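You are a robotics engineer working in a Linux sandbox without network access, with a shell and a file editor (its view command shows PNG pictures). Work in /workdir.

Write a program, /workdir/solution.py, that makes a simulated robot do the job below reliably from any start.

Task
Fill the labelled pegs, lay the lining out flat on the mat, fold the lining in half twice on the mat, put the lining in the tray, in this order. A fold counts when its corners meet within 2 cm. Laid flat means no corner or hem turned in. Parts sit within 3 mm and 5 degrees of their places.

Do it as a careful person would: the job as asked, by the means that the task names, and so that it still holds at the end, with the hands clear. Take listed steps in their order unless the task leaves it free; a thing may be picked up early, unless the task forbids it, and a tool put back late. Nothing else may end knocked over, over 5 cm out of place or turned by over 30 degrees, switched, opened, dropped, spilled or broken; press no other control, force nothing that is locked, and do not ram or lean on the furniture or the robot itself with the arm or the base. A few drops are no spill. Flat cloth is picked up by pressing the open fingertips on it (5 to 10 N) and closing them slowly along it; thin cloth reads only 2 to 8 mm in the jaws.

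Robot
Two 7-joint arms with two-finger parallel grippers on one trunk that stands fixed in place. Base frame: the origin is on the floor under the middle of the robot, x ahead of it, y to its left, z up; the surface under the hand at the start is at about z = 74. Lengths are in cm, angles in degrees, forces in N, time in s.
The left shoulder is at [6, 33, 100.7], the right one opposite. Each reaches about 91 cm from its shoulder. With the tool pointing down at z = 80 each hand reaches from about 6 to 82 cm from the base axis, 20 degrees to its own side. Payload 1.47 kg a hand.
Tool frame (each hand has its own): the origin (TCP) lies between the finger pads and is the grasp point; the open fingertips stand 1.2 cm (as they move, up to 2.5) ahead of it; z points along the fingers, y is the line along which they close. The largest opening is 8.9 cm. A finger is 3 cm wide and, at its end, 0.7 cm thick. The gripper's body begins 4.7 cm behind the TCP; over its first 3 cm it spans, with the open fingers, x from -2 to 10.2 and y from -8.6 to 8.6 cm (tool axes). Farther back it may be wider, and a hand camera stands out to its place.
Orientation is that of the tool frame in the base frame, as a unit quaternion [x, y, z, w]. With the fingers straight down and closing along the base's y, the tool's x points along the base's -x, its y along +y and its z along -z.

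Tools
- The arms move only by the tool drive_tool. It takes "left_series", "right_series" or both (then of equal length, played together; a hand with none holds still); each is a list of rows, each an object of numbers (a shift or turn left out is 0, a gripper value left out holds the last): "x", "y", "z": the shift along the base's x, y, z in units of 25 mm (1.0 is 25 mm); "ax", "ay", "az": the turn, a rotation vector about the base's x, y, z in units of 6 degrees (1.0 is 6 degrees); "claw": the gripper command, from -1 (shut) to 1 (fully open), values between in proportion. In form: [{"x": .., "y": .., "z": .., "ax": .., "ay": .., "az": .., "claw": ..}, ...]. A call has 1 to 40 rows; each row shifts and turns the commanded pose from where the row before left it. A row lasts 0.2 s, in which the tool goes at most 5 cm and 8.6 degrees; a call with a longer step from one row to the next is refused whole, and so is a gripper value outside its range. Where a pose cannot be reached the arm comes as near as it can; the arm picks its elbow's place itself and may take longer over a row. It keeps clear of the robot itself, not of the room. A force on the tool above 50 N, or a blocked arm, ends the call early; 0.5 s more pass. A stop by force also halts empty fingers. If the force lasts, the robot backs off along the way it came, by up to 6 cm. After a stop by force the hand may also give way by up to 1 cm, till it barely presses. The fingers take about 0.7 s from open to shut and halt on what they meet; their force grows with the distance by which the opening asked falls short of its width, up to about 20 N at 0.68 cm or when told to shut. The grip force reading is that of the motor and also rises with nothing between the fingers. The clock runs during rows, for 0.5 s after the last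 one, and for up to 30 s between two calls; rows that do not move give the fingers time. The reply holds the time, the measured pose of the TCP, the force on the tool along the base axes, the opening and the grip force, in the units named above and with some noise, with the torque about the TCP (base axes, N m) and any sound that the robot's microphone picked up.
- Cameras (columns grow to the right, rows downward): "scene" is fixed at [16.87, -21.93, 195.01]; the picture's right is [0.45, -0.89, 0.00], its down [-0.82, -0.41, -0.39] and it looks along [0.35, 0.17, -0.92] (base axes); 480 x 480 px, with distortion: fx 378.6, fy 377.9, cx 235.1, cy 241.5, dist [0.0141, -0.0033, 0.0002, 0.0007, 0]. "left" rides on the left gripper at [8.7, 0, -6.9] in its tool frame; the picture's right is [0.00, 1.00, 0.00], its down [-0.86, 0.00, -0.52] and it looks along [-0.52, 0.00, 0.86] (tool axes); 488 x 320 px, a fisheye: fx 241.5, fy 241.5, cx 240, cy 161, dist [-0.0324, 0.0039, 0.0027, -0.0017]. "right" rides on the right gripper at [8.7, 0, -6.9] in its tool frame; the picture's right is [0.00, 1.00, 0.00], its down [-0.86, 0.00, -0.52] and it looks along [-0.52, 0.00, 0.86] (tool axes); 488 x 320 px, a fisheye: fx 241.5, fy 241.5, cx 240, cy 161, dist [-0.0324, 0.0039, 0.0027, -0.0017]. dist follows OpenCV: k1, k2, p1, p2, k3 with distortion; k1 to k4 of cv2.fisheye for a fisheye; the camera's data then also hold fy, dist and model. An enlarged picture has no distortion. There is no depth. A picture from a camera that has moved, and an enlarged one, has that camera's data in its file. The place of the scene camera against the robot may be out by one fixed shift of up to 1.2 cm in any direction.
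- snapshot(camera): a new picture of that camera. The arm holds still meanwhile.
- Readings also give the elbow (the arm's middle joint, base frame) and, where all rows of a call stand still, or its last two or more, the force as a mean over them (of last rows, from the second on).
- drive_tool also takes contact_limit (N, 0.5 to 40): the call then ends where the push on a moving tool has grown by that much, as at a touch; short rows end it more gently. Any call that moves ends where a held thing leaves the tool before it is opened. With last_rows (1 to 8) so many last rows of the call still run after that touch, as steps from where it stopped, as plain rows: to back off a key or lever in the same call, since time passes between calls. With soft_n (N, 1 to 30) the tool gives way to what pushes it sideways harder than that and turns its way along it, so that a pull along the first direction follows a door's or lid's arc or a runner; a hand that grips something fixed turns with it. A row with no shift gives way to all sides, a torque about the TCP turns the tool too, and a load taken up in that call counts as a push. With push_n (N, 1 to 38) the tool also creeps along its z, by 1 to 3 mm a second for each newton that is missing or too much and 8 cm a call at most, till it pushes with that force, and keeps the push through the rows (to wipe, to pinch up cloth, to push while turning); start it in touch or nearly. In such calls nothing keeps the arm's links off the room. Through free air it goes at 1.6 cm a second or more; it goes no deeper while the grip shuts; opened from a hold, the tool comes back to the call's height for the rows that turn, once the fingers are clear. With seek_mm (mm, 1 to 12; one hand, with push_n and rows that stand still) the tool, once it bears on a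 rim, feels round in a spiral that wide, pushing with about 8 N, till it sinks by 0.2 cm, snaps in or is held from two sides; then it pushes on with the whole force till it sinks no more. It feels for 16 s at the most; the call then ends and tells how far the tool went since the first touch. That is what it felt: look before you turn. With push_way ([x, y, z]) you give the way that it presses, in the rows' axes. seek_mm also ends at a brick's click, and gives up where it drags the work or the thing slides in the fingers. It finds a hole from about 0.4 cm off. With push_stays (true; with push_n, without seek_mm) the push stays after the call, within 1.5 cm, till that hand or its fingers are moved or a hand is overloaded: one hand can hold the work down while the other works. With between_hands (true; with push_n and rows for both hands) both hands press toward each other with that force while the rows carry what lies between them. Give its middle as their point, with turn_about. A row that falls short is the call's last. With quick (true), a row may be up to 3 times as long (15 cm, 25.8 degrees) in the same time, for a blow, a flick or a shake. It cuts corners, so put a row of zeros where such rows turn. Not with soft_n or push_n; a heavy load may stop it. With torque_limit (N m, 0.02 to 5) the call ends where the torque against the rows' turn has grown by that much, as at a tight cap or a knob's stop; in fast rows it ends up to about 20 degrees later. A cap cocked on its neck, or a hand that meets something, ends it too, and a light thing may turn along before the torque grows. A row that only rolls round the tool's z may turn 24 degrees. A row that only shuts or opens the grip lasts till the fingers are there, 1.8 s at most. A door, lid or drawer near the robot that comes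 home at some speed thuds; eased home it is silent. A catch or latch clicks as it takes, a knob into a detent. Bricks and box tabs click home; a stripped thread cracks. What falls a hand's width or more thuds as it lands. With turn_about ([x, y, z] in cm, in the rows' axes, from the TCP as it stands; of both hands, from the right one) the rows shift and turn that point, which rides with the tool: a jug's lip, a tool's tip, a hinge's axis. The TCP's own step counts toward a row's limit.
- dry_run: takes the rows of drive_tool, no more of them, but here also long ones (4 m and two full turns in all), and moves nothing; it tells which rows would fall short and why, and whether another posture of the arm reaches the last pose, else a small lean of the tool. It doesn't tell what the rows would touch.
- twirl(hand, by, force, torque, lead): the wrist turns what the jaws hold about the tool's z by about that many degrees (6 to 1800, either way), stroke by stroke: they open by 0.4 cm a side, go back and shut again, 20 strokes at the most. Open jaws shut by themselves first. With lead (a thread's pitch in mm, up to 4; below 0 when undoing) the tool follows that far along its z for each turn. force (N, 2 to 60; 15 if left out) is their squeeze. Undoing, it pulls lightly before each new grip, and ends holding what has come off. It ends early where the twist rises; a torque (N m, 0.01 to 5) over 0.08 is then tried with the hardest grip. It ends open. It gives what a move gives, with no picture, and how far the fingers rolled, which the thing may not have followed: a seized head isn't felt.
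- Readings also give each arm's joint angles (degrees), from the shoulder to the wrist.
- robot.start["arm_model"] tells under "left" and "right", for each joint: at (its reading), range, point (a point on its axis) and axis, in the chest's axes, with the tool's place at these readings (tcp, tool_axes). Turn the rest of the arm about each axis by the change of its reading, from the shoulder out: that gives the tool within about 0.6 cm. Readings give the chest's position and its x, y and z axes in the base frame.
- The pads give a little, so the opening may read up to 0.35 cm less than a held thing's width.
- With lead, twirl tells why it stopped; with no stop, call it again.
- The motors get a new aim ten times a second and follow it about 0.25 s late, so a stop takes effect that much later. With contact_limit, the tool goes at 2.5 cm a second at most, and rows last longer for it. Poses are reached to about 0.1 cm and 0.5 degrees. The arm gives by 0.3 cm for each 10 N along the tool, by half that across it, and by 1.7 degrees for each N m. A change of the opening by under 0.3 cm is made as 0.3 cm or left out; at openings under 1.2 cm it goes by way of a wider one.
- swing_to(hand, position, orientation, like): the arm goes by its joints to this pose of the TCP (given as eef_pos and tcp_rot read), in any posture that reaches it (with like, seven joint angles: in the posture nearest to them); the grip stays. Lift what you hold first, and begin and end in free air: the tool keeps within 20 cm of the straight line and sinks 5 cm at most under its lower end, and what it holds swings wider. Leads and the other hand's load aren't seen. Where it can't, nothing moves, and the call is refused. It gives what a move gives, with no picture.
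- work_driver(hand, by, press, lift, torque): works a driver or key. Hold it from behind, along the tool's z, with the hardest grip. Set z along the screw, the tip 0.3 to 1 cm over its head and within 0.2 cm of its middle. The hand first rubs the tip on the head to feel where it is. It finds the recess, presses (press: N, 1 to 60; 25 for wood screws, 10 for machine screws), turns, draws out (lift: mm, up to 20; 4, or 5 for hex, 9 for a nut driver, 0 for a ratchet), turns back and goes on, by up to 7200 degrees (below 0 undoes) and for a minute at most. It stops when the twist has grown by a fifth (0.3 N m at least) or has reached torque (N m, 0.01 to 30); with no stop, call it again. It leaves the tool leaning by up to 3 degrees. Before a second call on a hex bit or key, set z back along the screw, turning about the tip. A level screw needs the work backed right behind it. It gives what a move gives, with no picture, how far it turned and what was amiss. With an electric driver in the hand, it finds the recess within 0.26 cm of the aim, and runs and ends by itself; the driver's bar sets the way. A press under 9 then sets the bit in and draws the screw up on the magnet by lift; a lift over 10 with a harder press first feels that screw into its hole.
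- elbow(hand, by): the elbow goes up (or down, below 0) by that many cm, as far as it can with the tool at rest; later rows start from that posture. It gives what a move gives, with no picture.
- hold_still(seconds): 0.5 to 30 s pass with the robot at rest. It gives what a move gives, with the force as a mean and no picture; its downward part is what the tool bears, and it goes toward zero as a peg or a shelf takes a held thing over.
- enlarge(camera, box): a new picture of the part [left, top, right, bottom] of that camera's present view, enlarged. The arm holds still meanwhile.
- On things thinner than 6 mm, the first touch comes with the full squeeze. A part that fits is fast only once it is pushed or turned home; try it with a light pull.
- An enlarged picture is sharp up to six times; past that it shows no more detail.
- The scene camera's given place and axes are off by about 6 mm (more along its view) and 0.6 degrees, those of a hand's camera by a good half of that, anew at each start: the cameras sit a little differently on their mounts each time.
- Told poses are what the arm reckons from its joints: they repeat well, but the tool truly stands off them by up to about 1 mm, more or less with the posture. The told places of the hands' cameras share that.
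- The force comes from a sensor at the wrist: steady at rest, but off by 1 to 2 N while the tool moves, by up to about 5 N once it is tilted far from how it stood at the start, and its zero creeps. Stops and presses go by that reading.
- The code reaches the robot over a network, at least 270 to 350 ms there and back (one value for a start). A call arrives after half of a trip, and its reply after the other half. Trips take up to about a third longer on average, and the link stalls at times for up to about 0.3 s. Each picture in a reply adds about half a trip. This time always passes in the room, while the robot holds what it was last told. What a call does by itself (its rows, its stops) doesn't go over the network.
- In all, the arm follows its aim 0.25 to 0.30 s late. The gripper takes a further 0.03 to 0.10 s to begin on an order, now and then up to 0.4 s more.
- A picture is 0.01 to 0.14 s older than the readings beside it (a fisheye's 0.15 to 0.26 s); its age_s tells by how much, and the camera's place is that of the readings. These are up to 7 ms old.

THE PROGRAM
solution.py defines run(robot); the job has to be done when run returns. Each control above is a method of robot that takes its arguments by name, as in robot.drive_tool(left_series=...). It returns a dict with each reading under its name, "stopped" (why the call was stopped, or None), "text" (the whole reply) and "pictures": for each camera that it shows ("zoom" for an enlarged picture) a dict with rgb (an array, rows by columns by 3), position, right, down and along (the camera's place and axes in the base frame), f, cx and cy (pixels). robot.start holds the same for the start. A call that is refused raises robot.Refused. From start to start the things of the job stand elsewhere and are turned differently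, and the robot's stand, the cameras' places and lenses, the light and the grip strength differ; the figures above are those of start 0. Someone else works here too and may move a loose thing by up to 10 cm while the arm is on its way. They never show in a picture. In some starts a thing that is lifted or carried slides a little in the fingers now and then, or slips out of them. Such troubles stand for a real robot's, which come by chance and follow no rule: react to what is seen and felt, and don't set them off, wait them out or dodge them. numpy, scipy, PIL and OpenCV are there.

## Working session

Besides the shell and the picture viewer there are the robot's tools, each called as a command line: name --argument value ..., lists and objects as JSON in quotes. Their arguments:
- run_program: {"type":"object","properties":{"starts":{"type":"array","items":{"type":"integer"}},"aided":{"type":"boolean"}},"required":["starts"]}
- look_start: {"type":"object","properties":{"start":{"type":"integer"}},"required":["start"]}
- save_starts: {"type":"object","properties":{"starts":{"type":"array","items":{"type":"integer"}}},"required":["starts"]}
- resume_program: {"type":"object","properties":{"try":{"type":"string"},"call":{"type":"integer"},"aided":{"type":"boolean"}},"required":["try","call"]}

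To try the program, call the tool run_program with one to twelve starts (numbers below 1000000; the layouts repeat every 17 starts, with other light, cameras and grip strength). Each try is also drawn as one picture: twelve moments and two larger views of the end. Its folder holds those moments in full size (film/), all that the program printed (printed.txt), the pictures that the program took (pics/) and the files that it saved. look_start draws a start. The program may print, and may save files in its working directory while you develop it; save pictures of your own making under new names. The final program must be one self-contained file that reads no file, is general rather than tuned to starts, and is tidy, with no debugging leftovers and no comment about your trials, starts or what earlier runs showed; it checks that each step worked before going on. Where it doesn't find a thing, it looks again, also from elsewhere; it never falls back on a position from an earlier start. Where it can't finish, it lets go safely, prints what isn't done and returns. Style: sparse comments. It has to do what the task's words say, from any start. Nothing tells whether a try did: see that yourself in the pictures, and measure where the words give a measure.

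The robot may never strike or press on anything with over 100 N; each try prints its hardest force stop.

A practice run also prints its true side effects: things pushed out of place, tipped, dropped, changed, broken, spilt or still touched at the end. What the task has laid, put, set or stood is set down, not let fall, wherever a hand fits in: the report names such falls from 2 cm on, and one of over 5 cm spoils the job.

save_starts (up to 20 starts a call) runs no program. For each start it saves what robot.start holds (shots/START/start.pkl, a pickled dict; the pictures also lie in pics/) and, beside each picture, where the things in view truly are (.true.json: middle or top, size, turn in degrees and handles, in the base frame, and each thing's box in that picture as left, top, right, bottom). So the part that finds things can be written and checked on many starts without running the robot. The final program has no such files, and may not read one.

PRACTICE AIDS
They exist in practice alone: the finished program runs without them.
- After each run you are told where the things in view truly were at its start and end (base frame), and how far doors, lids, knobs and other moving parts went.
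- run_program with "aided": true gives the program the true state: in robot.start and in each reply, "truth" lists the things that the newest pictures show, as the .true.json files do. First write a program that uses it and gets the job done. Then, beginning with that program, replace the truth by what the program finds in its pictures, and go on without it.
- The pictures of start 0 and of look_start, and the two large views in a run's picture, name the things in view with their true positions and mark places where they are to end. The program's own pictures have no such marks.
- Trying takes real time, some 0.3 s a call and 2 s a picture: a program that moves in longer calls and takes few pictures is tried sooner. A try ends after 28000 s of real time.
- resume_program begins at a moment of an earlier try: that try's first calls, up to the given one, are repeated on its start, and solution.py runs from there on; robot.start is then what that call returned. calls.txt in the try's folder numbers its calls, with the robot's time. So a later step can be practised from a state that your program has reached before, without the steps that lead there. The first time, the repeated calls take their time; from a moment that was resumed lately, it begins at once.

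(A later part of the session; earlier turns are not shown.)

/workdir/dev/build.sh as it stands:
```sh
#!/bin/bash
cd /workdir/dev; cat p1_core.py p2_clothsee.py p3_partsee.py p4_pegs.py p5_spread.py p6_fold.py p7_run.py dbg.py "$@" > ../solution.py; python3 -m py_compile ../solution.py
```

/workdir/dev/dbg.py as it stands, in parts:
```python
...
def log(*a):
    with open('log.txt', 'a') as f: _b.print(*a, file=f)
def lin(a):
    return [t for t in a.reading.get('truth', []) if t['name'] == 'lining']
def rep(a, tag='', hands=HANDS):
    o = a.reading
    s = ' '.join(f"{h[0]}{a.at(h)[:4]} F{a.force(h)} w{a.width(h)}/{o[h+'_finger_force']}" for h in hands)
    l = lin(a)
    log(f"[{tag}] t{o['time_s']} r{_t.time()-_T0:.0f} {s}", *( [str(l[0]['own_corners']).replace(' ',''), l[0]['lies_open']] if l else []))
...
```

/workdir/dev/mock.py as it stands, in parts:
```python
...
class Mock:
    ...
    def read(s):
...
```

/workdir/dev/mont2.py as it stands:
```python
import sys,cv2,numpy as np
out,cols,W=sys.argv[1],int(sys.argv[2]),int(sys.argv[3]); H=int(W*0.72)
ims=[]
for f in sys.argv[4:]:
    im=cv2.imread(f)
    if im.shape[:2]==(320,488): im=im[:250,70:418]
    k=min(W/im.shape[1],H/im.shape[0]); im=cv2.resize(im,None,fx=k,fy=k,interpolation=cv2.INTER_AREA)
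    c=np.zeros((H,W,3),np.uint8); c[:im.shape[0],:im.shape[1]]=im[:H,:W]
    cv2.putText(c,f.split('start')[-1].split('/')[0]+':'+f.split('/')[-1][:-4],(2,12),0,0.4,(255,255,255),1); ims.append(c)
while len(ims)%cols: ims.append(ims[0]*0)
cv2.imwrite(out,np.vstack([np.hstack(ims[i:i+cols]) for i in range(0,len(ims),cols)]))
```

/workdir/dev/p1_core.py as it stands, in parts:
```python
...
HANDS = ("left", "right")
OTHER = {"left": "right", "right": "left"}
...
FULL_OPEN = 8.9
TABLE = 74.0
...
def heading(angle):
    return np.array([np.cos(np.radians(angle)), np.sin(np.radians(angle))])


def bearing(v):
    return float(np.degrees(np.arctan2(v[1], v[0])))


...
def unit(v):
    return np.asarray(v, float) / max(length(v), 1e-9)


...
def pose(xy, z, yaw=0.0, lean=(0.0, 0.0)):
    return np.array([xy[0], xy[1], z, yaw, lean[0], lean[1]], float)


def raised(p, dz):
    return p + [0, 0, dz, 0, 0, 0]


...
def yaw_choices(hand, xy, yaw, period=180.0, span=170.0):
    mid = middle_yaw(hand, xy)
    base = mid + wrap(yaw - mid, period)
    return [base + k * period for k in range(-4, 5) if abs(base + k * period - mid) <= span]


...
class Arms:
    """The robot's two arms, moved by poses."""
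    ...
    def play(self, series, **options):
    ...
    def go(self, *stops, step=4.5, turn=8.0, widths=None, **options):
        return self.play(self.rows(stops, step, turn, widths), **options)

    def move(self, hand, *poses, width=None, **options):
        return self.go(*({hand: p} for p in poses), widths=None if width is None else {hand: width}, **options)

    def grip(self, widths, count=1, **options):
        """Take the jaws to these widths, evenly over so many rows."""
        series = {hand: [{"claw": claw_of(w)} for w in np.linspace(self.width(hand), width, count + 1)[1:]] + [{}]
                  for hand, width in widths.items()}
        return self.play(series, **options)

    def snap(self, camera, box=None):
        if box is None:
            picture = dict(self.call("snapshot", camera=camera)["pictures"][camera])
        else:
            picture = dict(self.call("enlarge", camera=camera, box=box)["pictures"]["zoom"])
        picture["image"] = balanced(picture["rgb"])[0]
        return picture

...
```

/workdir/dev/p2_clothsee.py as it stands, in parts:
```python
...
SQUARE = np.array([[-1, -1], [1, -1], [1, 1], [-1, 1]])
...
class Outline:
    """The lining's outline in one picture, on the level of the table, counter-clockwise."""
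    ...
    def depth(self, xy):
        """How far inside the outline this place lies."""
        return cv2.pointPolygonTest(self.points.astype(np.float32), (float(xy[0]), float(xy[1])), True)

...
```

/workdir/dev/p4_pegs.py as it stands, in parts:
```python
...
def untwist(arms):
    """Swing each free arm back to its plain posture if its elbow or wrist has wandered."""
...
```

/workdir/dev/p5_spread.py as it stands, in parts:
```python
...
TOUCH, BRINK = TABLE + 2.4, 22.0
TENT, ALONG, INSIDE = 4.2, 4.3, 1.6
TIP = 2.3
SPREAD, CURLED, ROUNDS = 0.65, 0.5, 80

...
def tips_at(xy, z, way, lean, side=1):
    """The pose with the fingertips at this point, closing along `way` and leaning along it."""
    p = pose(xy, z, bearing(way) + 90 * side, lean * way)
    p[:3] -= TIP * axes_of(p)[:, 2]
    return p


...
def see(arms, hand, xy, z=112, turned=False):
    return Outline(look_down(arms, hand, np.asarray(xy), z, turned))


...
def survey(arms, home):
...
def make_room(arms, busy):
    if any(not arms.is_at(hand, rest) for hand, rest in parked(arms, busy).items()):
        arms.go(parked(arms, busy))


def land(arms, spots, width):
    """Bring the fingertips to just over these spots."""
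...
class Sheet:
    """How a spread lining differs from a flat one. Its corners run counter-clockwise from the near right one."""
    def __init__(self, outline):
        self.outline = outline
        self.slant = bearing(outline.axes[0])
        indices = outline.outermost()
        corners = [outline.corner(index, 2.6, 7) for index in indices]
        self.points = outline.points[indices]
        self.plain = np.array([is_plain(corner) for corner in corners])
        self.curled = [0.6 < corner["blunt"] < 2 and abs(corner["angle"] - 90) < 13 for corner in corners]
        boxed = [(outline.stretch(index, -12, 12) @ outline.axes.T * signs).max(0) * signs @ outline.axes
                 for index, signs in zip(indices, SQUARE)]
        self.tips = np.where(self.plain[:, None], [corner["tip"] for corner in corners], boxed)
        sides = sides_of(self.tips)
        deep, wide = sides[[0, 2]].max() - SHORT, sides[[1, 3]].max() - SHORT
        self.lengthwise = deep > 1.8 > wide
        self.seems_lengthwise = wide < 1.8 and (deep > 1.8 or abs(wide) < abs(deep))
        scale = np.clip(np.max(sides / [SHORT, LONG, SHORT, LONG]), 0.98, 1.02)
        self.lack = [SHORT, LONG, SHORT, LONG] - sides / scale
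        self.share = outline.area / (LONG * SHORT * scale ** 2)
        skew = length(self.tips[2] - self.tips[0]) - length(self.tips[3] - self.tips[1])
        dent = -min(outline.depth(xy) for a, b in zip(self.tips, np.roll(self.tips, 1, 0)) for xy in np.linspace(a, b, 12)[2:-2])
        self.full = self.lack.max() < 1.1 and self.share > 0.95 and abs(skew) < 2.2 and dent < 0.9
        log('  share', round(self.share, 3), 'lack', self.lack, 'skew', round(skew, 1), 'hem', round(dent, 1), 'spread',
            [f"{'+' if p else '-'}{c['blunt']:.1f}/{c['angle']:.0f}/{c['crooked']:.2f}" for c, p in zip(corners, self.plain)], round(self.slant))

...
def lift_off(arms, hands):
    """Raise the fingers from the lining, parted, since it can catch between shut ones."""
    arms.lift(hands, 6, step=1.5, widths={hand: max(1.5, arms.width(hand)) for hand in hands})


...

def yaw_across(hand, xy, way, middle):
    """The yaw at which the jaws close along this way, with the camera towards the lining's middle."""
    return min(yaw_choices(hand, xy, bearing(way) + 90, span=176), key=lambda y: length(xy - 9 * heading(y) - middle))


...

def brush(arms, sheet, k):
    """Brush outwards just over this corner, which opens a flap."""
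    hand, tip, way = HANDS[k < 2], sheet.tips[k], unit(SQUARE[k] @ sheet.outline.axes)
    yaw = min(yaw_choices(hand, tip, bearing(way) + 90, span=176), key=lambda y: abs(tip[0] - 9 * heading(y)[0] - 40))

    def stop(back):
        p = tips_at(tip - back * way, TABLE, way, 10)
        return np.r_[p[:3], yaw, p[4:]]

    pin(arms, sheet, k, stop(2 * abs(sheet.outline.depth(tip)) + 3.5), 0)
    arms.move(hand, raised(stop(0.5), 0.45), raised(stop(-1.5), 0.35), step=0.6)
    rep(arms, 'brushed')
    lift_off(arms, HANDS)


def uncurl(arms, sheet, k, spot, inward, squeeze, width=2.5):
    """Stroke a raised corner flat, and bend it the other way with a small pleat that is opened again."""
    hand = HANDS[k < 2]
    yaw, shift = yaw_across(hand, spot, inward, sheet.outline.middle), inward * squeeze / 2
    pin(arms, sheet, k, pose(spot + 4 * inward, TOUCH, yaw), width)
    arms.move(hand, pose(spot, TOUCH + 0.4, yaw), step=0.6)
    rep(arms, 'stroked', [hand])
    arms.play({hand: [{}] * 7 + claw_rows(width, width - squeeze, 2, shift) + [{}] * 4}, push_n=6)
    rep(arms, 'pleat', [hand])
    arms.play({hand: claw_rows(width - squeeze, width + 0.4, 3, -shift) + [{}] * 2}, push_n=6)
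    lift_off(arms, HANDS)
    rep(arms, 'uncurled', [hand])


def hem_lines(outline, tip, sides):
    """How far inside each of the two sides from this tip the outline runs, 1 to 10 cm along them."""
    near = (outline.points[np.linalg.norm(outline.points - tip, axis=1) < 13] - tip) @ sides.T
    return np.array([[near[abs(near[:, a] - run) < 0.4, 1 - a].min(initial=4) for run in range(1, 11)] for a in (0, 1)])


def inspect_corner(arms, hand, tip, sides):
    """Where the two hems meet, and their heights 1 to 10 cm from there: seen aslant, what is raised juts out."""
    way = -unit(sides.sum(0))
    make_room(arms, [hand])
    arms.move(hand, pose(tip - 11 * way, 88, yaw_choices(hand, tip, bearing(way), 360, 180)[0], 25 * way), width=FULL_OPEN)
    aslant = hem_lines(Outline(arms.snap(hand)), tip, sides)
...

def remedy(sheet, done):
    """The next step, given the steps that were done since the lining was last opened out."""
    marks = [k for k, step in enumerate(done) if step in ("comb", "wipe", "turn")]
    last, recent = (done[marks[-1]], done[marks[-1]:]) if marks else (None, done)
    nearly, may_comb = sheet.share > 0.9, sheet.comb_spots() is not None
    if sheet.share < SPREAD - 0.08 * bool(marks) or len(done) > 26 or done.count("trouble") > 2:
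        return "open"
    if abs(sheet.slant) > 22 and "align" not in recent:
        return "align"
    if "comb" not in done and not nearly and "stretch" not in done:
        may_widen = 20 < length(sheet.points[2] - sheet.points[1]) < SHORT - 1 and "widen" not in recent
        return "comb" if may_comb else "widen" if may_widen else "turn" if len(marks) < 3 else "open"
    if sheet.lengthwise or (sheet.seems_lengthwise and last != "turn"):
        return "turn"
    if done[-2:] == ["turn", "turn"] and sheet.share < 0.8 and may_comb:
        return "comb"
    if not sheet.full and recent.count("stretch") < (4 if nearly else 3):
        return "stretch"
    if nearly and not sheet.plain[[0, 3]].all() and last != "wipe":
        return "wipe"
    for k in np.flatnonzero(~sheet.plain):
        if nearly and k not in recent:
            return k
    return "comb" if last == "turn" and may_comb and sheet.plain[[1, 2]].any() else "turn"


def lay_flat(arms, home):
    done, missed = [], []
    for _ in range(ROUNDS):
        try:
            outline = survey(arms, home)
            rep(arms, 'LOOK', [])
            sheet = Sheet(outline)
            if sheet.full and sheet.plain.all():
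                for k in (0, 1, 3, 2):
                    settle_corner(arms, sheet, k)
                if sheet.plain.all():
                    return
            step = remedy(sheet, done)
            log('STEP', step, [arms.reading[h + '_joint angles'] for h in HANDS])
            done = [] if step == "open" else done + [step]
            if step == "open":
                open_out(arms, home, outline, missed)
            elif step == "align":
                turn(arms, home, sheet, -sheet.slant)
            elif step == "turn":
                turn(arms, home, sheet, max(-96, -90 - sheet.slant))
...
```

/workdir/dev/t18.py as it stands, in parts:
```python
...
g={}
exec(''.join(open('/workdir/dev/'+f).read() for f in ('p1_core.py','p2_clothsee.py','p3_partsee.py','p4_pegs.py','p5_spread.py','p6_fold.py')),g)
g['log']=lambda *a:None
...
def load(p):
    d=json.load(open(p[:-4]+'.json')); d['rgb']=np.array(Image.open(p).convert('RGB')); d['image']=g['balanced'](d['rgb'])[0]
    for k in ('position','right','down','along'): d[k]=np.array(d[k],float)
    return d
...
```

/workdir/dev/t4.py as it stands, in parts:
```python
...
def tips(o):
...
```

View /workdir/tmp/m.png

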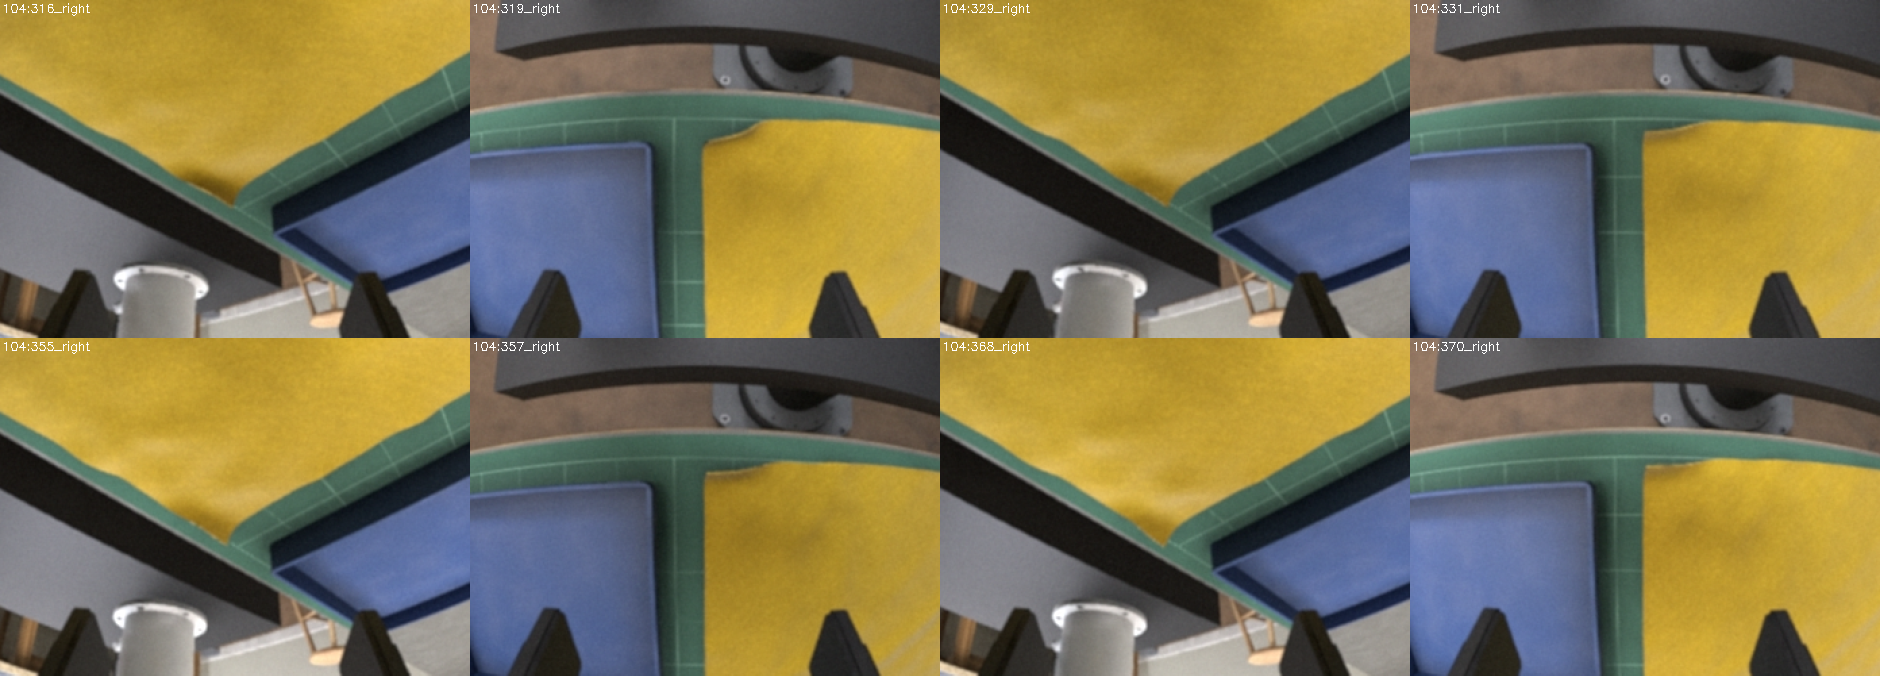

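```bash
cd /workdir/dev; cat > e49.py <<'EOF'
def bend_back(arms, sheet, k, spot, inward, reach=13, low=0.4):
    hand = HANDS[k < 2]
    yaw = yaw_across(hand, spot, inward, sheet.outline.middle)
    way = unit(inward - unit(SQUARE[k] @ sheet.outline.axes) * 0.6)
    def stop(run, z, lean=0): return {hand: pose(spot + run * way, TOUCH + z, yaw, lean * inward)}
    land(arms, stop(0, 0), 4.2)
    arms.go(stop(0, 0.2), step=0.5)
    arms.grip({hand: 0}, 4)
    rep(arms, 'gripped', [hand])
    arms.go(stop(0.15 * reach, 0.35 * reach), stop(0.5 * reach, 0.5 * reach), stop(0.85 * reach, 0.35 * reach), stop(reach, low + 1), step=1.5)
    arms.go(stop(reach, low), step=0.5)
    rep(arms, 'over', [hand])
    arms.go(stop(0.85 * reach, 0.35 * reach), stop(0.5 * reach, 0.5 * reach), stop(1, 3.5, 10), step=1.5)
    rep(arms, 'back', [hand])
    arms.grip({hand: 3})
    lift_off(arms, [hand])
    rep(arms, 'free', [hand])
def trial(robot, k, plan, home=np.array([40, -5.5])):
    arms = Arms(robot)
    sheet = Sheet(survey(arms, home))
    hand, sides = HANDS[k < 2], -SQUARE[k][:, None] * sheet.outline.axes
    def true():
        K = np.array(lin(arms)[0]['own_corners']); j = np.linalg.norm(K[:, :2] - sheet.tips[k], axis=1).argmin()
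        return K[j] - [0, 0, 74.1]
    for item in plan + [None]:
        meet, H = inspect_corner(arms, hand, sheet.tips[k], sides)
        print(round(arms.reading['time_s']), true(), 'meet', meet, H[0, :5], H[1, :5], '->', item)
        if item is None or true()[2] < 0.5: break
        a, along, inset = item
        inward = sides[1 - a] if a < 2 else unit(sides.sum(0))
        bend_back(arms, sheet, k, meet + inset * inward + (along * sides[a] if a < 2 else 0), inward)
    Sheet(survey(arms, home))
def run(robot):
    trial(robot, 0, [(1, 1.5, 1.8), (1, 1.5, 1.8)])
EOF
./build.sh e49.py
```

```text
(no output)
```

resume_program --try "077_start104" --call 263 --aided true

```text
start 104: the program ran to its end; ended at 746 s after 38 calls; force stops 0; side effects: none; picture: runs/079_start104/film.png
truly, at the start (base frame, cm): spool of red thread middle [24.6, 10.0, 75.6], turned 156.0 degrees; roll of teal binding middle [26.1, 38.2, 75.6], turned -152.0 degrees; roll of black webbing middle [26.6, 25.4, 76.0], turned -176.0 degrees; lining middle [59.5, 25.7, 76.0], its own corners [[56.2, 33.2, 74.1], [50.1, 19.8, 75.5], [70.0, 24.1, 74.1], [59.2, 37.8, 74.1]], 28% lying open; mat top [54.5, -8.0, 74.0], turned -90.0 degrees; tray top [37.7, -42.0, 74.5], turned -90.0 degrees; leaflet middle [71.2, -19.8, 87.3], turned -86.0 degrees; trimmings board middle [30.1, 26.4, 74.4], turned -91.0 degrees; tray middle [41.5, -42.0, 76.5], turned -90.0 degrees
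truly, at the end (base frame, cm): spool of red thread middle [52.9, -33.8, 79.3], turned -3.0 degrees; roll of teal binding middle [52.8, -41.9, 77.8], turned -154.0 degrees; roll of black webbing middle [52.9, -50.2, 78.0], turned -175.0 degrees; lining middle [39.0, -7.2, 74.1], its own corners [[54.5, -26.9, 74.8], [55.5, 12.1, 74.1], [23.3, 12.6, 74.6], [22.7, -26.6, 74.5]], 100% lying open; mat top [54.5, -8.0, 74.0], turned -90.0 degrees; tray top [37.7, -42.0, 74.5], turned -90.0 degrees; trimmings board middle [29.4, 36.0, 74.4], turned -90.0 degrees; leaflet middle [71.2, -19.8, 87.3], turned -86.0 degrees
663 [ 26.5 -25.1   2.2] meet [ 24.2 -25.8] [ 0.7  0.1 -0.  -0.1 -0.1] [1.8 1.6 1.3 1.  0.5] -> (1, 1.5, 1.8)
693 [ 23.4 -25.7   1. ] meet [ 22.8 -26.7] [ 0.5  0.2  0.  -0.1 -0. ] [1.3 0.9 0.7 0.4 0.3] -> (1, 1.5, 1.8)
736 [ 22.7 -26.6   0.4] meet [ 22.1 -27.4] [ 0.2  0.1  0.  -0.1 -0. ] [0.6 0.5 0.5 0.2 0.2] -> None
```

```bash
cd /workdir; cut -c1-220 runs/079_start104/log.txt; python3 dev/mont2.py tmp/m.png 4 470 $(ls runs/079_start104/pics/*.png | grep -v "/000_" | sort -t/ -k4 -n | tail -8)
```

```text
  share 0.981 lack [ 1.1  0.9 -0.1  0.5] skew -1.1 hem 0.6 spread ['+0.2/102/0.07', '+0.3/85/0.03', '+0.4/89/0.03', '+0.1/94/0.04'] 1
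[gripped] t674.0 r19 r[ 26.1 -24.2  76.9 -88.7] F[0.2 0.7 4.5] w0.2/27.4 [[55.4,-26.1,74.7],[55.7,13.0,74.1],[23.6,13.2,74.6],[26.1,-25.0,76.3]] 0.98
[over] t679.2 r26 r[ 38.4 -20.2  77.  -88.7] F[-0.5 -0.3  5.1] w0.2/27.8 [[55.4,-26.1,74.7],[55.7,13.0,74.1],[23.6,13.1,74.6],[38.3,-21.0,76.4]] 0.88
[back] t682.5 r32 r[ 27.  -23.9  79.8 -88.8] F[0.3 0.2 0.1] w0.2/27.6 [[55.3,-26.1,74.7],[55.7,13.0,74.1],[23.6,13.2,74.6],[27.1,-24.7,79.2]] 0.97
[free] t686.0 r35 r[ 27.1 -23.9  85.8 -88.7] F[ 0.3 -0.1  0. ] w2.99/0.0 [[55.3,-26.1,74.7],[55.7,13.0,74.1],[23.6,13.2,74.6],[23.4,-25.7,75.1]] 1.0
[gripped] t713.2 r61 r[ 24.6 -25.1  76.7 -88.5] F[ 0.5 -0.2  3.1] w0.87/3.2 [[54.2,-26.8,74.7],[55.8,12.3,74.1],[23.7,13.4,74.6],[24.9,-25.2,75.7]] 1.0
[over] t718.5 r69 r[ 37.  -21.1  76.8 -88.9] F[-0.1  0.7  2.9] w0.2/14.4 [[54.3,-26.9,74.7],[55.7,12.2,74.1],[23.7,13.2,74.6],[36.9,-21.1,76.3]] 0.9
[back] t725.0 r80 r[ 25.5 -24.8  79.9 -88.5] F[-0.1 -0.2  0.2] w0.2/14.7 [[54.5,-26.9,74.8],[55.5,12.1,74.1],[23.3,12.6,74.6],[25.6,-24.8,79.4]] 0.99
[free] t728.2 r83 r[ 25.3 -24.9  85.8 -88.5] F[ 0.2  0.  -0.1] w2.99/0.0 [[54.5,-26.9,74.8],[55.5,12.1,74.1],[23.3,12.6,74.6],[22.7,-26.6,74.5]] 1.0
UNTWIST right [111.0, -96.4, -59.1, 137.3, -52.9, 120.0, -100.8] [114.0, -73.2, -57.6, 94.5, -54.5, 130.7, -96.1]
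  now [5.7, -1.1, -11.6, 101.2, -1.9, 95.8, -149.0] [ 46.  -38.  105.9 -36.8 -16.   -0.1] 742.2
  share 0.987 lack [ 0.4  0.5 -0.1  0.3] skew 0.5 hem 0.1 spread ['+0.4/89/0.04', '+0.2/90/0.06', '+0.5/89/0.03', '+0.1/93/0.04'] -1
```

View /workdir/tmp/m.png

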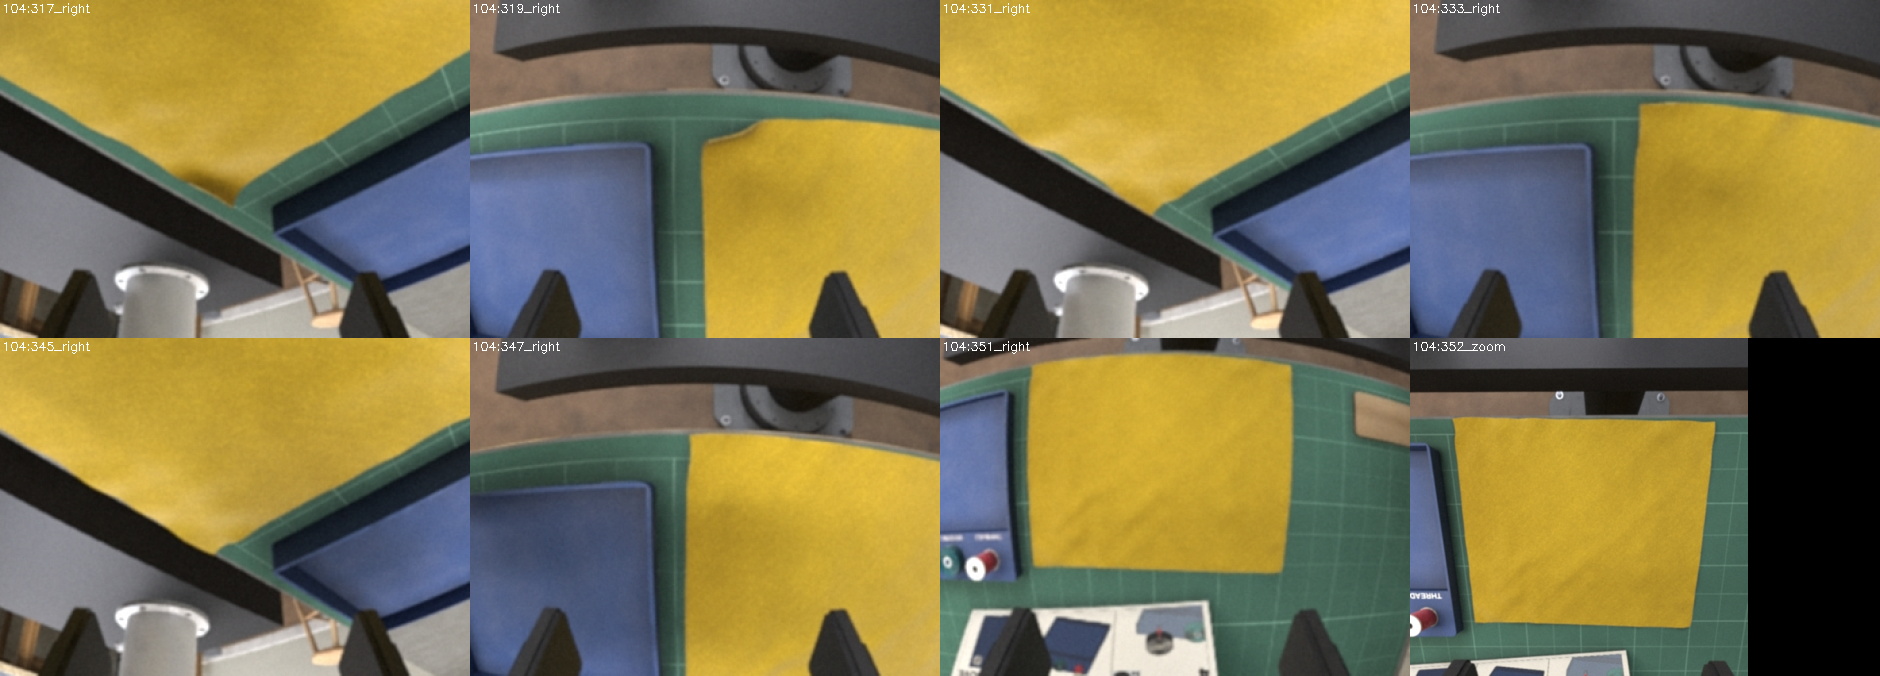

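```bash
cd /workdir; cat > dev/t24.py <<'EOF'
import sys,os,pickle; sys.path.insert(0,'/workdir/dev')
from t18 import *
R=pickle.load(open('tmp/close.pkl','rb'))
O=g['Outline']; hem=g['hem_lines']
def mk(p):
    o=O.__new__(O); o.points=p; return o
rows=[]
for r in R:
    A,B=map(mk,r['pts']); tip,way=r['tip'],r['way']
    sides=np.array([g['heading'](g['bearing'](-way)+s*45) for s in (-1,1)])
    if abs(sides[0][0])<0.7: sides=sides[::-1]
    tip=tip+np.median(hem(B,tip,sides)[::-1,4:8],axis=1)@sides
    a,b=hem(A,tip,sides),hem(B,tip,sides)
    off=np.median((b-a)[:,5:],axis=1,keepdims=True); d=b-a-off
    q=A.points[np.linalg.norm(A.points-tip,axis=1)<7]-tip
    jut=(q@way).max()-off.sum()*.707
    q=B.points[np.linalg.norm(B.points-tip,axis=1)<7]-tip
    rows.append((r['z'],d[:,0].sum(),jut,(q@way).max(),(jut-(q@way).max())/1.32))
    if r['z']>0.8 or d[:,0].sum()>0.9 or jut>0.6: print(r['s'],int(r['t']),r['k'],np.array(rows[-1]),d[:,1:4].sum(1))
rows=np.array(rows)
for lo,hi in ((-.2,.25),(.25,.65)):
    s=rows[(rows[:,0]>lo)&(rows[:,0]<=hi)]; print(lo,hi,len(s),'p50',np.median(s[:,1:],axis=0),'p90',np.percentile(s[:,1:],90,axis=0),'max',s[:,1:].max(0))
EOF
python3 dev/t24.py
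```

```text
t92 651 3 [ 0.6  0.4  0.7 -0.1  0.5] [0.4 0.3]
t93 1159 0 [ 2.2  4.   0.6 -1.6  1.7] [0.7 2.3]
t93 1187 0 [ 2.   2.4  0.4 -1.5  1.5] [0.1 0.1]
t93 1218 0 [ 1.9  2.3  0.5 -1.4  1.5] [0.1 0.4]
t93 1254 0 [ 1.8  2.9  1.  -1.4  1.8] [0.1 0.6]
t93 1281 0 [ 1.8  2.1  0.7 -1.3  1.5] [-0.1 -0.3]
t93 1303 0 [ 1.8  1.9  0.7 -1.4  1.6] [ 0.2 -0.1]
t93 1335 0 [ 1.8  3.1  0.7 -1.4  1.7] [0.1 0.6]
t93 1363 0 [ 1.5  1.5  0.8 -1.1  1.5] [0.1 0.3]
t93 1393 0 [ 1.3  2.2  0.9 -1.2  1.5] [0. 1.]
t93 1421 0 [ 0.7  2.5  1.5 -0.7  1.7] [-0.1  3.7]
t93 1453 2 [ 0.9  0.3  0.2 -0.4  0.5] [ 0.1 -0.3]
t97 731 1 [ 0.   1.1 -1.5 -2.2  0.6] [-0.5  2.5]
104 649 0 [ 2.2  6.2  0.8 -1.8  2. ] [1.2 3.8]
104 677 0 [ 2.5  4.9  1.4 -1.6  2.3] [1.2 3.9]
104 705 0 [ 2.4  4.3  1.6 -1.5  2.3] [1.4 4. ]
104 733 0 [ 2.7  0.8 -1.  -2.5  1.1] [2.9 1.3]
104 761 0 [ 2.8  6.3 -0.1 -2.4  1.7] [4.1 3. ]
104 966 1 [ 0.7  0.6  0.7 -0.1  0.6] [0.2 0.4]
104 1158 2 [ 1.5  2.1  0.8 -0.9  1.3] [0.5 2.1]
104 1189 2 [ 1.8  2.7  1.4 -1.   1.8] [0.9 2.9]
104 1219 2 [ 2.   2.7  1.5 -0.9  1.9] [0.8 2.5]
104 1249 2 [ 1.6  2.2  1.4 -0.8  1.6] [0.7 2.4]
104 1279 2 [ 1.5  2.   1.2 -0.7  1.5] [0.1 2.2]
-0.2 0.25 35 p50 [-0.2 -0.3 -0.2 -0.1] p90 [ 0.3 -0.1  0.1  0. ] max [1.1 0.2 0.5 0.6]
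0.25 0.65 17 p50 [ 0.4  0.3 -0.1  0.4] p90 [0.7 0.5 0.  0.5] max [0.8 0.7 0.  0.5]
```

```bash
cd /workdir/dev; python3 - <<'EOF'
s = open('p5_spread.py').read()
a, b = s.index('def yaw_across'), s.index('def remedy')
s = s[:a] + '''def brush(arms, sheet, k):
    """Brush outwards just over this corner, which opens a flap, while the other hand holds the lining down."""
    hand, tip, way = "right" if k < 2 else "left", sheet.tips[k], unit(SQUARE[k] @ sheet.outline.axes)
    yaw = min(yaw_choices(hand, tip, bearing(way) + 90, span=176), key=lambda y: abs(tip[0] - 9 * heading(y)[0] - 40))

    def stop(back):
        p = tips_at(tip - back * way, TABLE, way, 10)
        return np.r_[p[:3], yaw, p[4:]]

    anchor = tip - 33 * way
    land(arms, {hand: stop(2 * abs(sheet.outline.depth(tip)) + 3.5),
                OTHER[hand]: pose(anchor, TOUCH, min(yaw_choices(OTHER[hand], anchor, yaw), key=abs))}, 0)
    arms.play({OTHER[hand]: [{}] * 8}, push_n=4, push_stays=True)
    arms.move(hand, raised(stop(0.5), 0.45), raised(stop(-1.5), 0.35), step=0.6)
    rep(arms, 'brushed')
    lift_off(arms, HANDS)


def hem_lines(outline, tip, sides):
    """How far inside each of the two sides from this tip the outline runs, 1 to 10 cm along them."""
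    near = (outline.points[np.linalg.norm(outline.points - tip, axis=1) < 13] - tip) @ sides.T
    return np.array([[near[abs(near[:, a] - run) < 0.4, 1 - a].min(initial=4) for run in range(1, 11)] for a in (0, 1)])


def inspect_corner(arms, hand, tip, sides):
    """Where two hems meet, and their heights 1 to 10 cm from there: seen aslant, what is raised juts out."""
    way = -unit(sides.sum(0))
    untwist(arms)
    make_room(arms, [hand])
    yaw = yaw_choices(hand, tip, bearing(way), 360, 180)[0]
    arms.move(hand, pose(tip - 11 * way, 88, yaw, 25 * way), width=FULL_OPEN)
    aslant = Outline(arms.snap(hand))
    above = see(arms, hand, tip, 93, way[0] > 0)
    tip = tip + np.median(hem_lines(above, tip, sides)[::-1, 4:8], axis=1) @ sides
    heights = hem_lines(above, tip, sides) - hem_lines(aslant, tip, sides)
    return tip, heights - np.median(heights[:, 5:], axis=1, keepdims=True)


def bend_back(arms, hand, tip, along, inward):
    """Take a hem that stands up by its faces and turn it over once, which bends its crease the other way."""
    spot, way = tip + 1.5 * along + 1.8 * inward, unit(inward + 0.3 * along)
    yaw = max(yaw_choices(hand, spot, bearing(along), span=176), key=lambda y: -heading(y) @ along)

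    def stop(run, z, lean=0):
        return pose(spot + run * way, TOUCH + z, yaw, lean * inward)

    land(arms, {hand: stop(0, -0.1)}, TENT)
    arms.grip({hand: 0}, 4)
    rep(arms, 'gripped', [hand])
    arms.move(hand, stop(2, 4.5), stop(6.5, 6.5), stop(11, 4.5), stop(13, 1.4), step=1.5)
    arms.move(hand, stop(13, 0.4), step=0.5)
    arms.move(hand, stop(11, 4.5), stop(6.5, 6.5), stop(1, 3.5, 10), step=1.5)
    arms.grip({hand: 3})
    lift_off(arms, [hand])


def settle_corner(arms, sheet, k):
    """Bend this corner back while it stands up, and return how often that was done."""
    hand, tip, sides = "right" if k < 2 else "left", sheet.tips[k], -SQUARE[k][:, None] * sheet.outline.axes
    for count in range(3):
        tip, heights = inspect_corner(arms, hand, tip, sides)
        rep(arms, 'CLOSE', []); log('  close', k, tip, count, 'heights', round(heights[:, 0].sum(), 2), heights[0, :4], heights[1, :4])
        if heights[:, 0].sum() < CURLED:
            return count
        hem = heights[:, 1:4].sum(1).argmax()
        bend_back(arms, hand, tip, sides[hem], sides[1 - hem])
    return 3


''' + s[b:]
def sub(old, new):
    global s
    assert s.count(old) == 1, old
    s = s.replace(old, new)
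sub("SPREAD, CURLED, ROUNDS = 0.65, 0.5, 80", "SPREAD, CURLED, ROUNDS = 0.65, 1.15, 80")
sub('''    done, missed = [], []
''', '''    done, missed, bends = [], [], 0
''')
sub('''                for k in (0, 1, 3, 2):
                    settle_corner(arms, sheet, k)
                if sheet.plain.all():
                    return
''', '''                count = sum(settle_corner(arms, sheet, k) for k in (0, 1, 3, 2)) if bends < 8 else 0
                if not count:
                    return
                done, bends = ["wipe"], bends + count
                continue
''')
sub('''        self.full = self.lack.max() < 1.1 and self.share > 0.95 and abs(skew) < 2.2 and dent < 0.9
''', '''        self.full = (self.lack.max() < 1.1 and self.share > 0.95 and abs(skew) < 2.2 and dent < 0.9
                     and self.tips[:, 0].min() > BRINK + 0.4)
''')
open('p5_spread.py', 'w').write(s)
EOF
sed -n '/^def remedy/,$p' p5_spread.py; cd ..; grep -h "^FLAT" runs/07[67]_start*/log.txt | sed -E 's/.*top [0-9.]+ //' | python3 -c "
import sys,json,numpy as np
print([ (np.array(json.loads(l))[:,0].min(), np.array(json.loads(l))[:,0].max()) for l in sys.stdin])" | sed 's/np.float64//g'
```

```text
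def remedy(sheet, done):
    """The next step, given the steps that were done since the lining was last opened out."""
    marks = [k for k, step in enumerate(done) if step in ("comb", "wipe", "turn")]
    last, recent = (done[marks[-1]], done[marks[-1]:]) if marks else (None, done)
    nearly, may_comb = sheet.share > 0.9, sheet.comb_spots() is not None
    if sheet.share < SPREAD - 0.08 * bool(marks) or len(done) > 26 or done.count("trouble") > 2:
        return "open"
    if abs(sheet.slant) > 22 and "align" not in recent:
        return "align"
    if "comb" not in done and not nearly and "stretch" not in done:
        may_widen = 20 < length(sheet.points[2] - sheet.points[1]) < SHORT - 1 and "widen" not in recent
        return "comb" if may_comb else "widen" if may_widen else "turn" if len(marks) < 3 else "open"
    if sheet.lengthwise or (sheet.seems_lengthwise and last != "turn"):
        return "turn"
    if done[-2:] == ["turn", "turn"] and sheet.share < 0.8 and may_comb:
        return "comb"
    if not sheet.full and recent.count("stretch") < (4 if nearly else 3):
        return "stretch"
    if nearly and not sheet.plain[[0, 3]].all() and last != "wipe":
        return "wipe"
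    for k in np.flatnonzero(~sheet.plain):
        if nearly and k not in recent:
            return k
    return "comb" if last == "turn" and may_comb and sheet.plain[[1, 2]].any() else "turn"


def lay_flat(arms, home):
    done, missed, bends = [], [], 0
    for _ in range(ROUNDS):
        try:
            outline = survey(arms, home)
            rep(arms, 'LOOK', [])
            sheet = Sheet(outline)
            if sheet.full and sheet.plain.all():
                count = sum(settle_corner(arms, sheet, k) for k in (0, 1, 3, 2)) if bends < 8 else 0
                if not count:
                    return
                done, bends = ["wipe"], bends + count
                continue
            step = remedy(sheet, done)
            log('STEP', step, [arms.reading[h + '_joint angles'] for h in HANDS])
            done = [] if step == "open" else done + [step]
            if step == "open":
                open_out(arms, home, outline, missed)
            elif step == "align":
                turn(arms, home, sheet, -sheet.slant)
            elif step == "turn":
                turn(arms, home, sheet, max(-96, -90 - sheet.slant))
            elif step in range(4):
                brush(arms, sheet, step)
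                settle_corner(arms, sheet, step)
            else:
                dict(comb=comb, stretch=stretch, widen=widen, wipe=wipe)[step](arms, home, sheet)
        except Failed as trouble:
            log('TROUBLE', trouble)
            done.append("trouble")
            put_down(arms, home)
    raise Failed("the lining does not lie flat")
[((23.1), (56.6)), ((24.5), (57.3)), ((25.3), (57.5)), ((24.0), (56.5)), ((23.4), (57.0)), ((23.5), (56.9)), ((24.0), (56.5)), ((24.4), (57.0)), ((23.7), (56.7)), ((24.1), (56.8)), ((23.4), (55.9)), ((24.0), (56.8)), ((24.2), (56.8)), ((27.9), (60.1)), ((23.7), (56.1)), ((23.7), (57.3)), ((20.4), (52.8)), ((23.9), (56.5)), ((23.7), (56.3)), ((23.4), (56.2)), ((23.8), (56.2)), ((23.9), (57.0))]
```

```bash
cd /workdir; ls dev | head -100; wc -l dev/p*.py; cat dev/build.sh; cat dev/dbg.py; cat dev/e47.py; cat dev/t19.py
```

```text
_v.py
base0.py
build.sh
cornerstat.py
dbg.py
e1.py
e10.py
e11.py
e12.py
e13.py
e14.py
e15.py
e16.py
e17.py
e18.py
e19.py
e2.py
e20.py
e21.py
e22.py
e23.py
e24.py
e25.py
e26.py
e27.py
e28.py
e29.py
e3.py
e30.py
e31.py
e32.py
e33.py
e34.py
e35.py
e36.py
e37.py
e38.py
e39.py
e4.py
e40.py
e41.py
e42.py
e43.py
e44.py
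e45.py
e46.py
e47.py
e48.py
e49.py
e5.py
e6.py
e7.py
e8.py
e9.py
last.sh
lib3.py
lib5.py
mock.py
mont.py
mont2.py
off.py
old10_p5.py
old2_p5.py
old2_p6.py
old3_p5.py
old3_p6.py
old4_p5.py
old4_p6.py
old5_p5.py
old5_p6.py
old6_p5.py
old6_p6.py
old7_p5.py
old7_p6.py
old8_p5.py
old8_p6.py
old9_p1.py
old9_p4.py
old9_p5.py
old9_p6.py
old_p5.py
old_p6.py
opens.py
p1_core.py
p2_clothsee.py
p3_partsee.py
p4_pegs.py
p5_spread.py
p6_fold.py
p7_run.py
picat.py
steps.py
sum.sh
t1.py
t10.py
t11.py
t12.py
t13.py
t14.py
t15.py
  234 dev/p1_core.py
  112 dev/p2_clothsee.py
  134 dev/p3_partsee.py
  240 dev/p4_pegs.py
  570 dev/p5_spread.py
  200 dev/p6_fold.py
   52 dev/p7_run.py
   12 dev/picat.py
 1554 total
#!/bin/bash
cd /workdir/dev; cat p1_core.py p2_clothsee.py p3_partsee.py p4_pegs.py p5_spread.py p6_fold.py p7_run.py dbg.py "$@" > ../solution.py; python3 -m py_compile ../solution.py


import time as _t, pickle as _pk, builtins as _b
np.set_printoptions(precision=1, suppress=True, linewidth=170)
_T0 = _t.time()
def log(*a):
    with open('log.txt', 'a') as f: _b.print(*a, file=f)
def lin(a):
    return [t for t in a.reading.get('truth', []) if t['name'] == 'lining']
def rep(a, tag='', hands=HANDS):
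    o = a.reading
    s = ' '.join(f"{h[0]}{a.at(h)[:4]} F{a.force(h)} w{a.width(h)}/{o[h+'_finger_force']}" for h in hands)
    l = lin(a)
    log(f"[{tag}] t{o['time_s']} r{_t.time()-_T0:.0f} {s}", *( [str(l[0]['own_corners']).replace(' ',''), l[0]['lies_open']] if l else []))
_call = Arms.call
def _logged(self, name, **args):
    r = _call(self, name, **args)
    for line in r.get('text', '').split('\n'):
        if any(k in line for k in ('out of reach', 'sound', 'heard', 'microphone', 'stopped')) and 'as much as was asked' not in line:
            log('   !!', r.get('time_s'), line[:260])
    return r
Arms.call = _logged
def short(c): return {k: np.round(v, 2 if k == 'crooked' else 1).tolist() for k, v in c.items() if k not in ('sides', 'index', 'blunt')}
def truth(a, tag):
    l = lin(a)
    if not l: return log(tag, 'no truth')
    k = np.array(l[0]['own_corners'])
    g = [round(length(k[i] - k[j]), 1) for i, j in ((0, 1), (2, 3), (0, 3), (1, 2), (0, 2), (1, 3))]
    log(tag, 't', a.reading['time_s'], 'gaps', g, 'open', l[0]['lies_open'], 'top', l[0]['top_z'], str(l[0]['own_corners']).replace(' ', ''))
class _Late(Exception): pass
_survey = survey
def survey(arms, home):
    if arms.reading['time_s'] > 1500: raise _Late()
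    return _survey(arms, home)
_run = run
def run(robot):
    try:
        _run(robot)
    except _Late:
        print('LATE')
    except Exception:
        import traceback; log(traceback.format_exc()); print(traceback.format_exc()[-600:])
    print(round(_t.time()-_T0))
exec(open('/workdir/dev/t13.py').read().split("test('widen'")[0])
def f(a):
    s=sh(a)
    for k in range(4):
        sides=-SQ[k][:,None]*s.outline.axes
        m,H=g['inspect_corner'](a,g['HANDS'][k<2],s.tips[k],sides); print(m,H[:,:5].round(1).tolist())
        for b in (0,1):
            g['uncurl'](a,s,k,m+1.8*sides[b]+1.7*sides[1-b],sides[1-b],1.0); print('  ',a.at('left')[:4].round(),a.at('right')[:4].round())
        g['brush'](a,s,k)
test('settle',rect(home,32.4,39.6),f)
```

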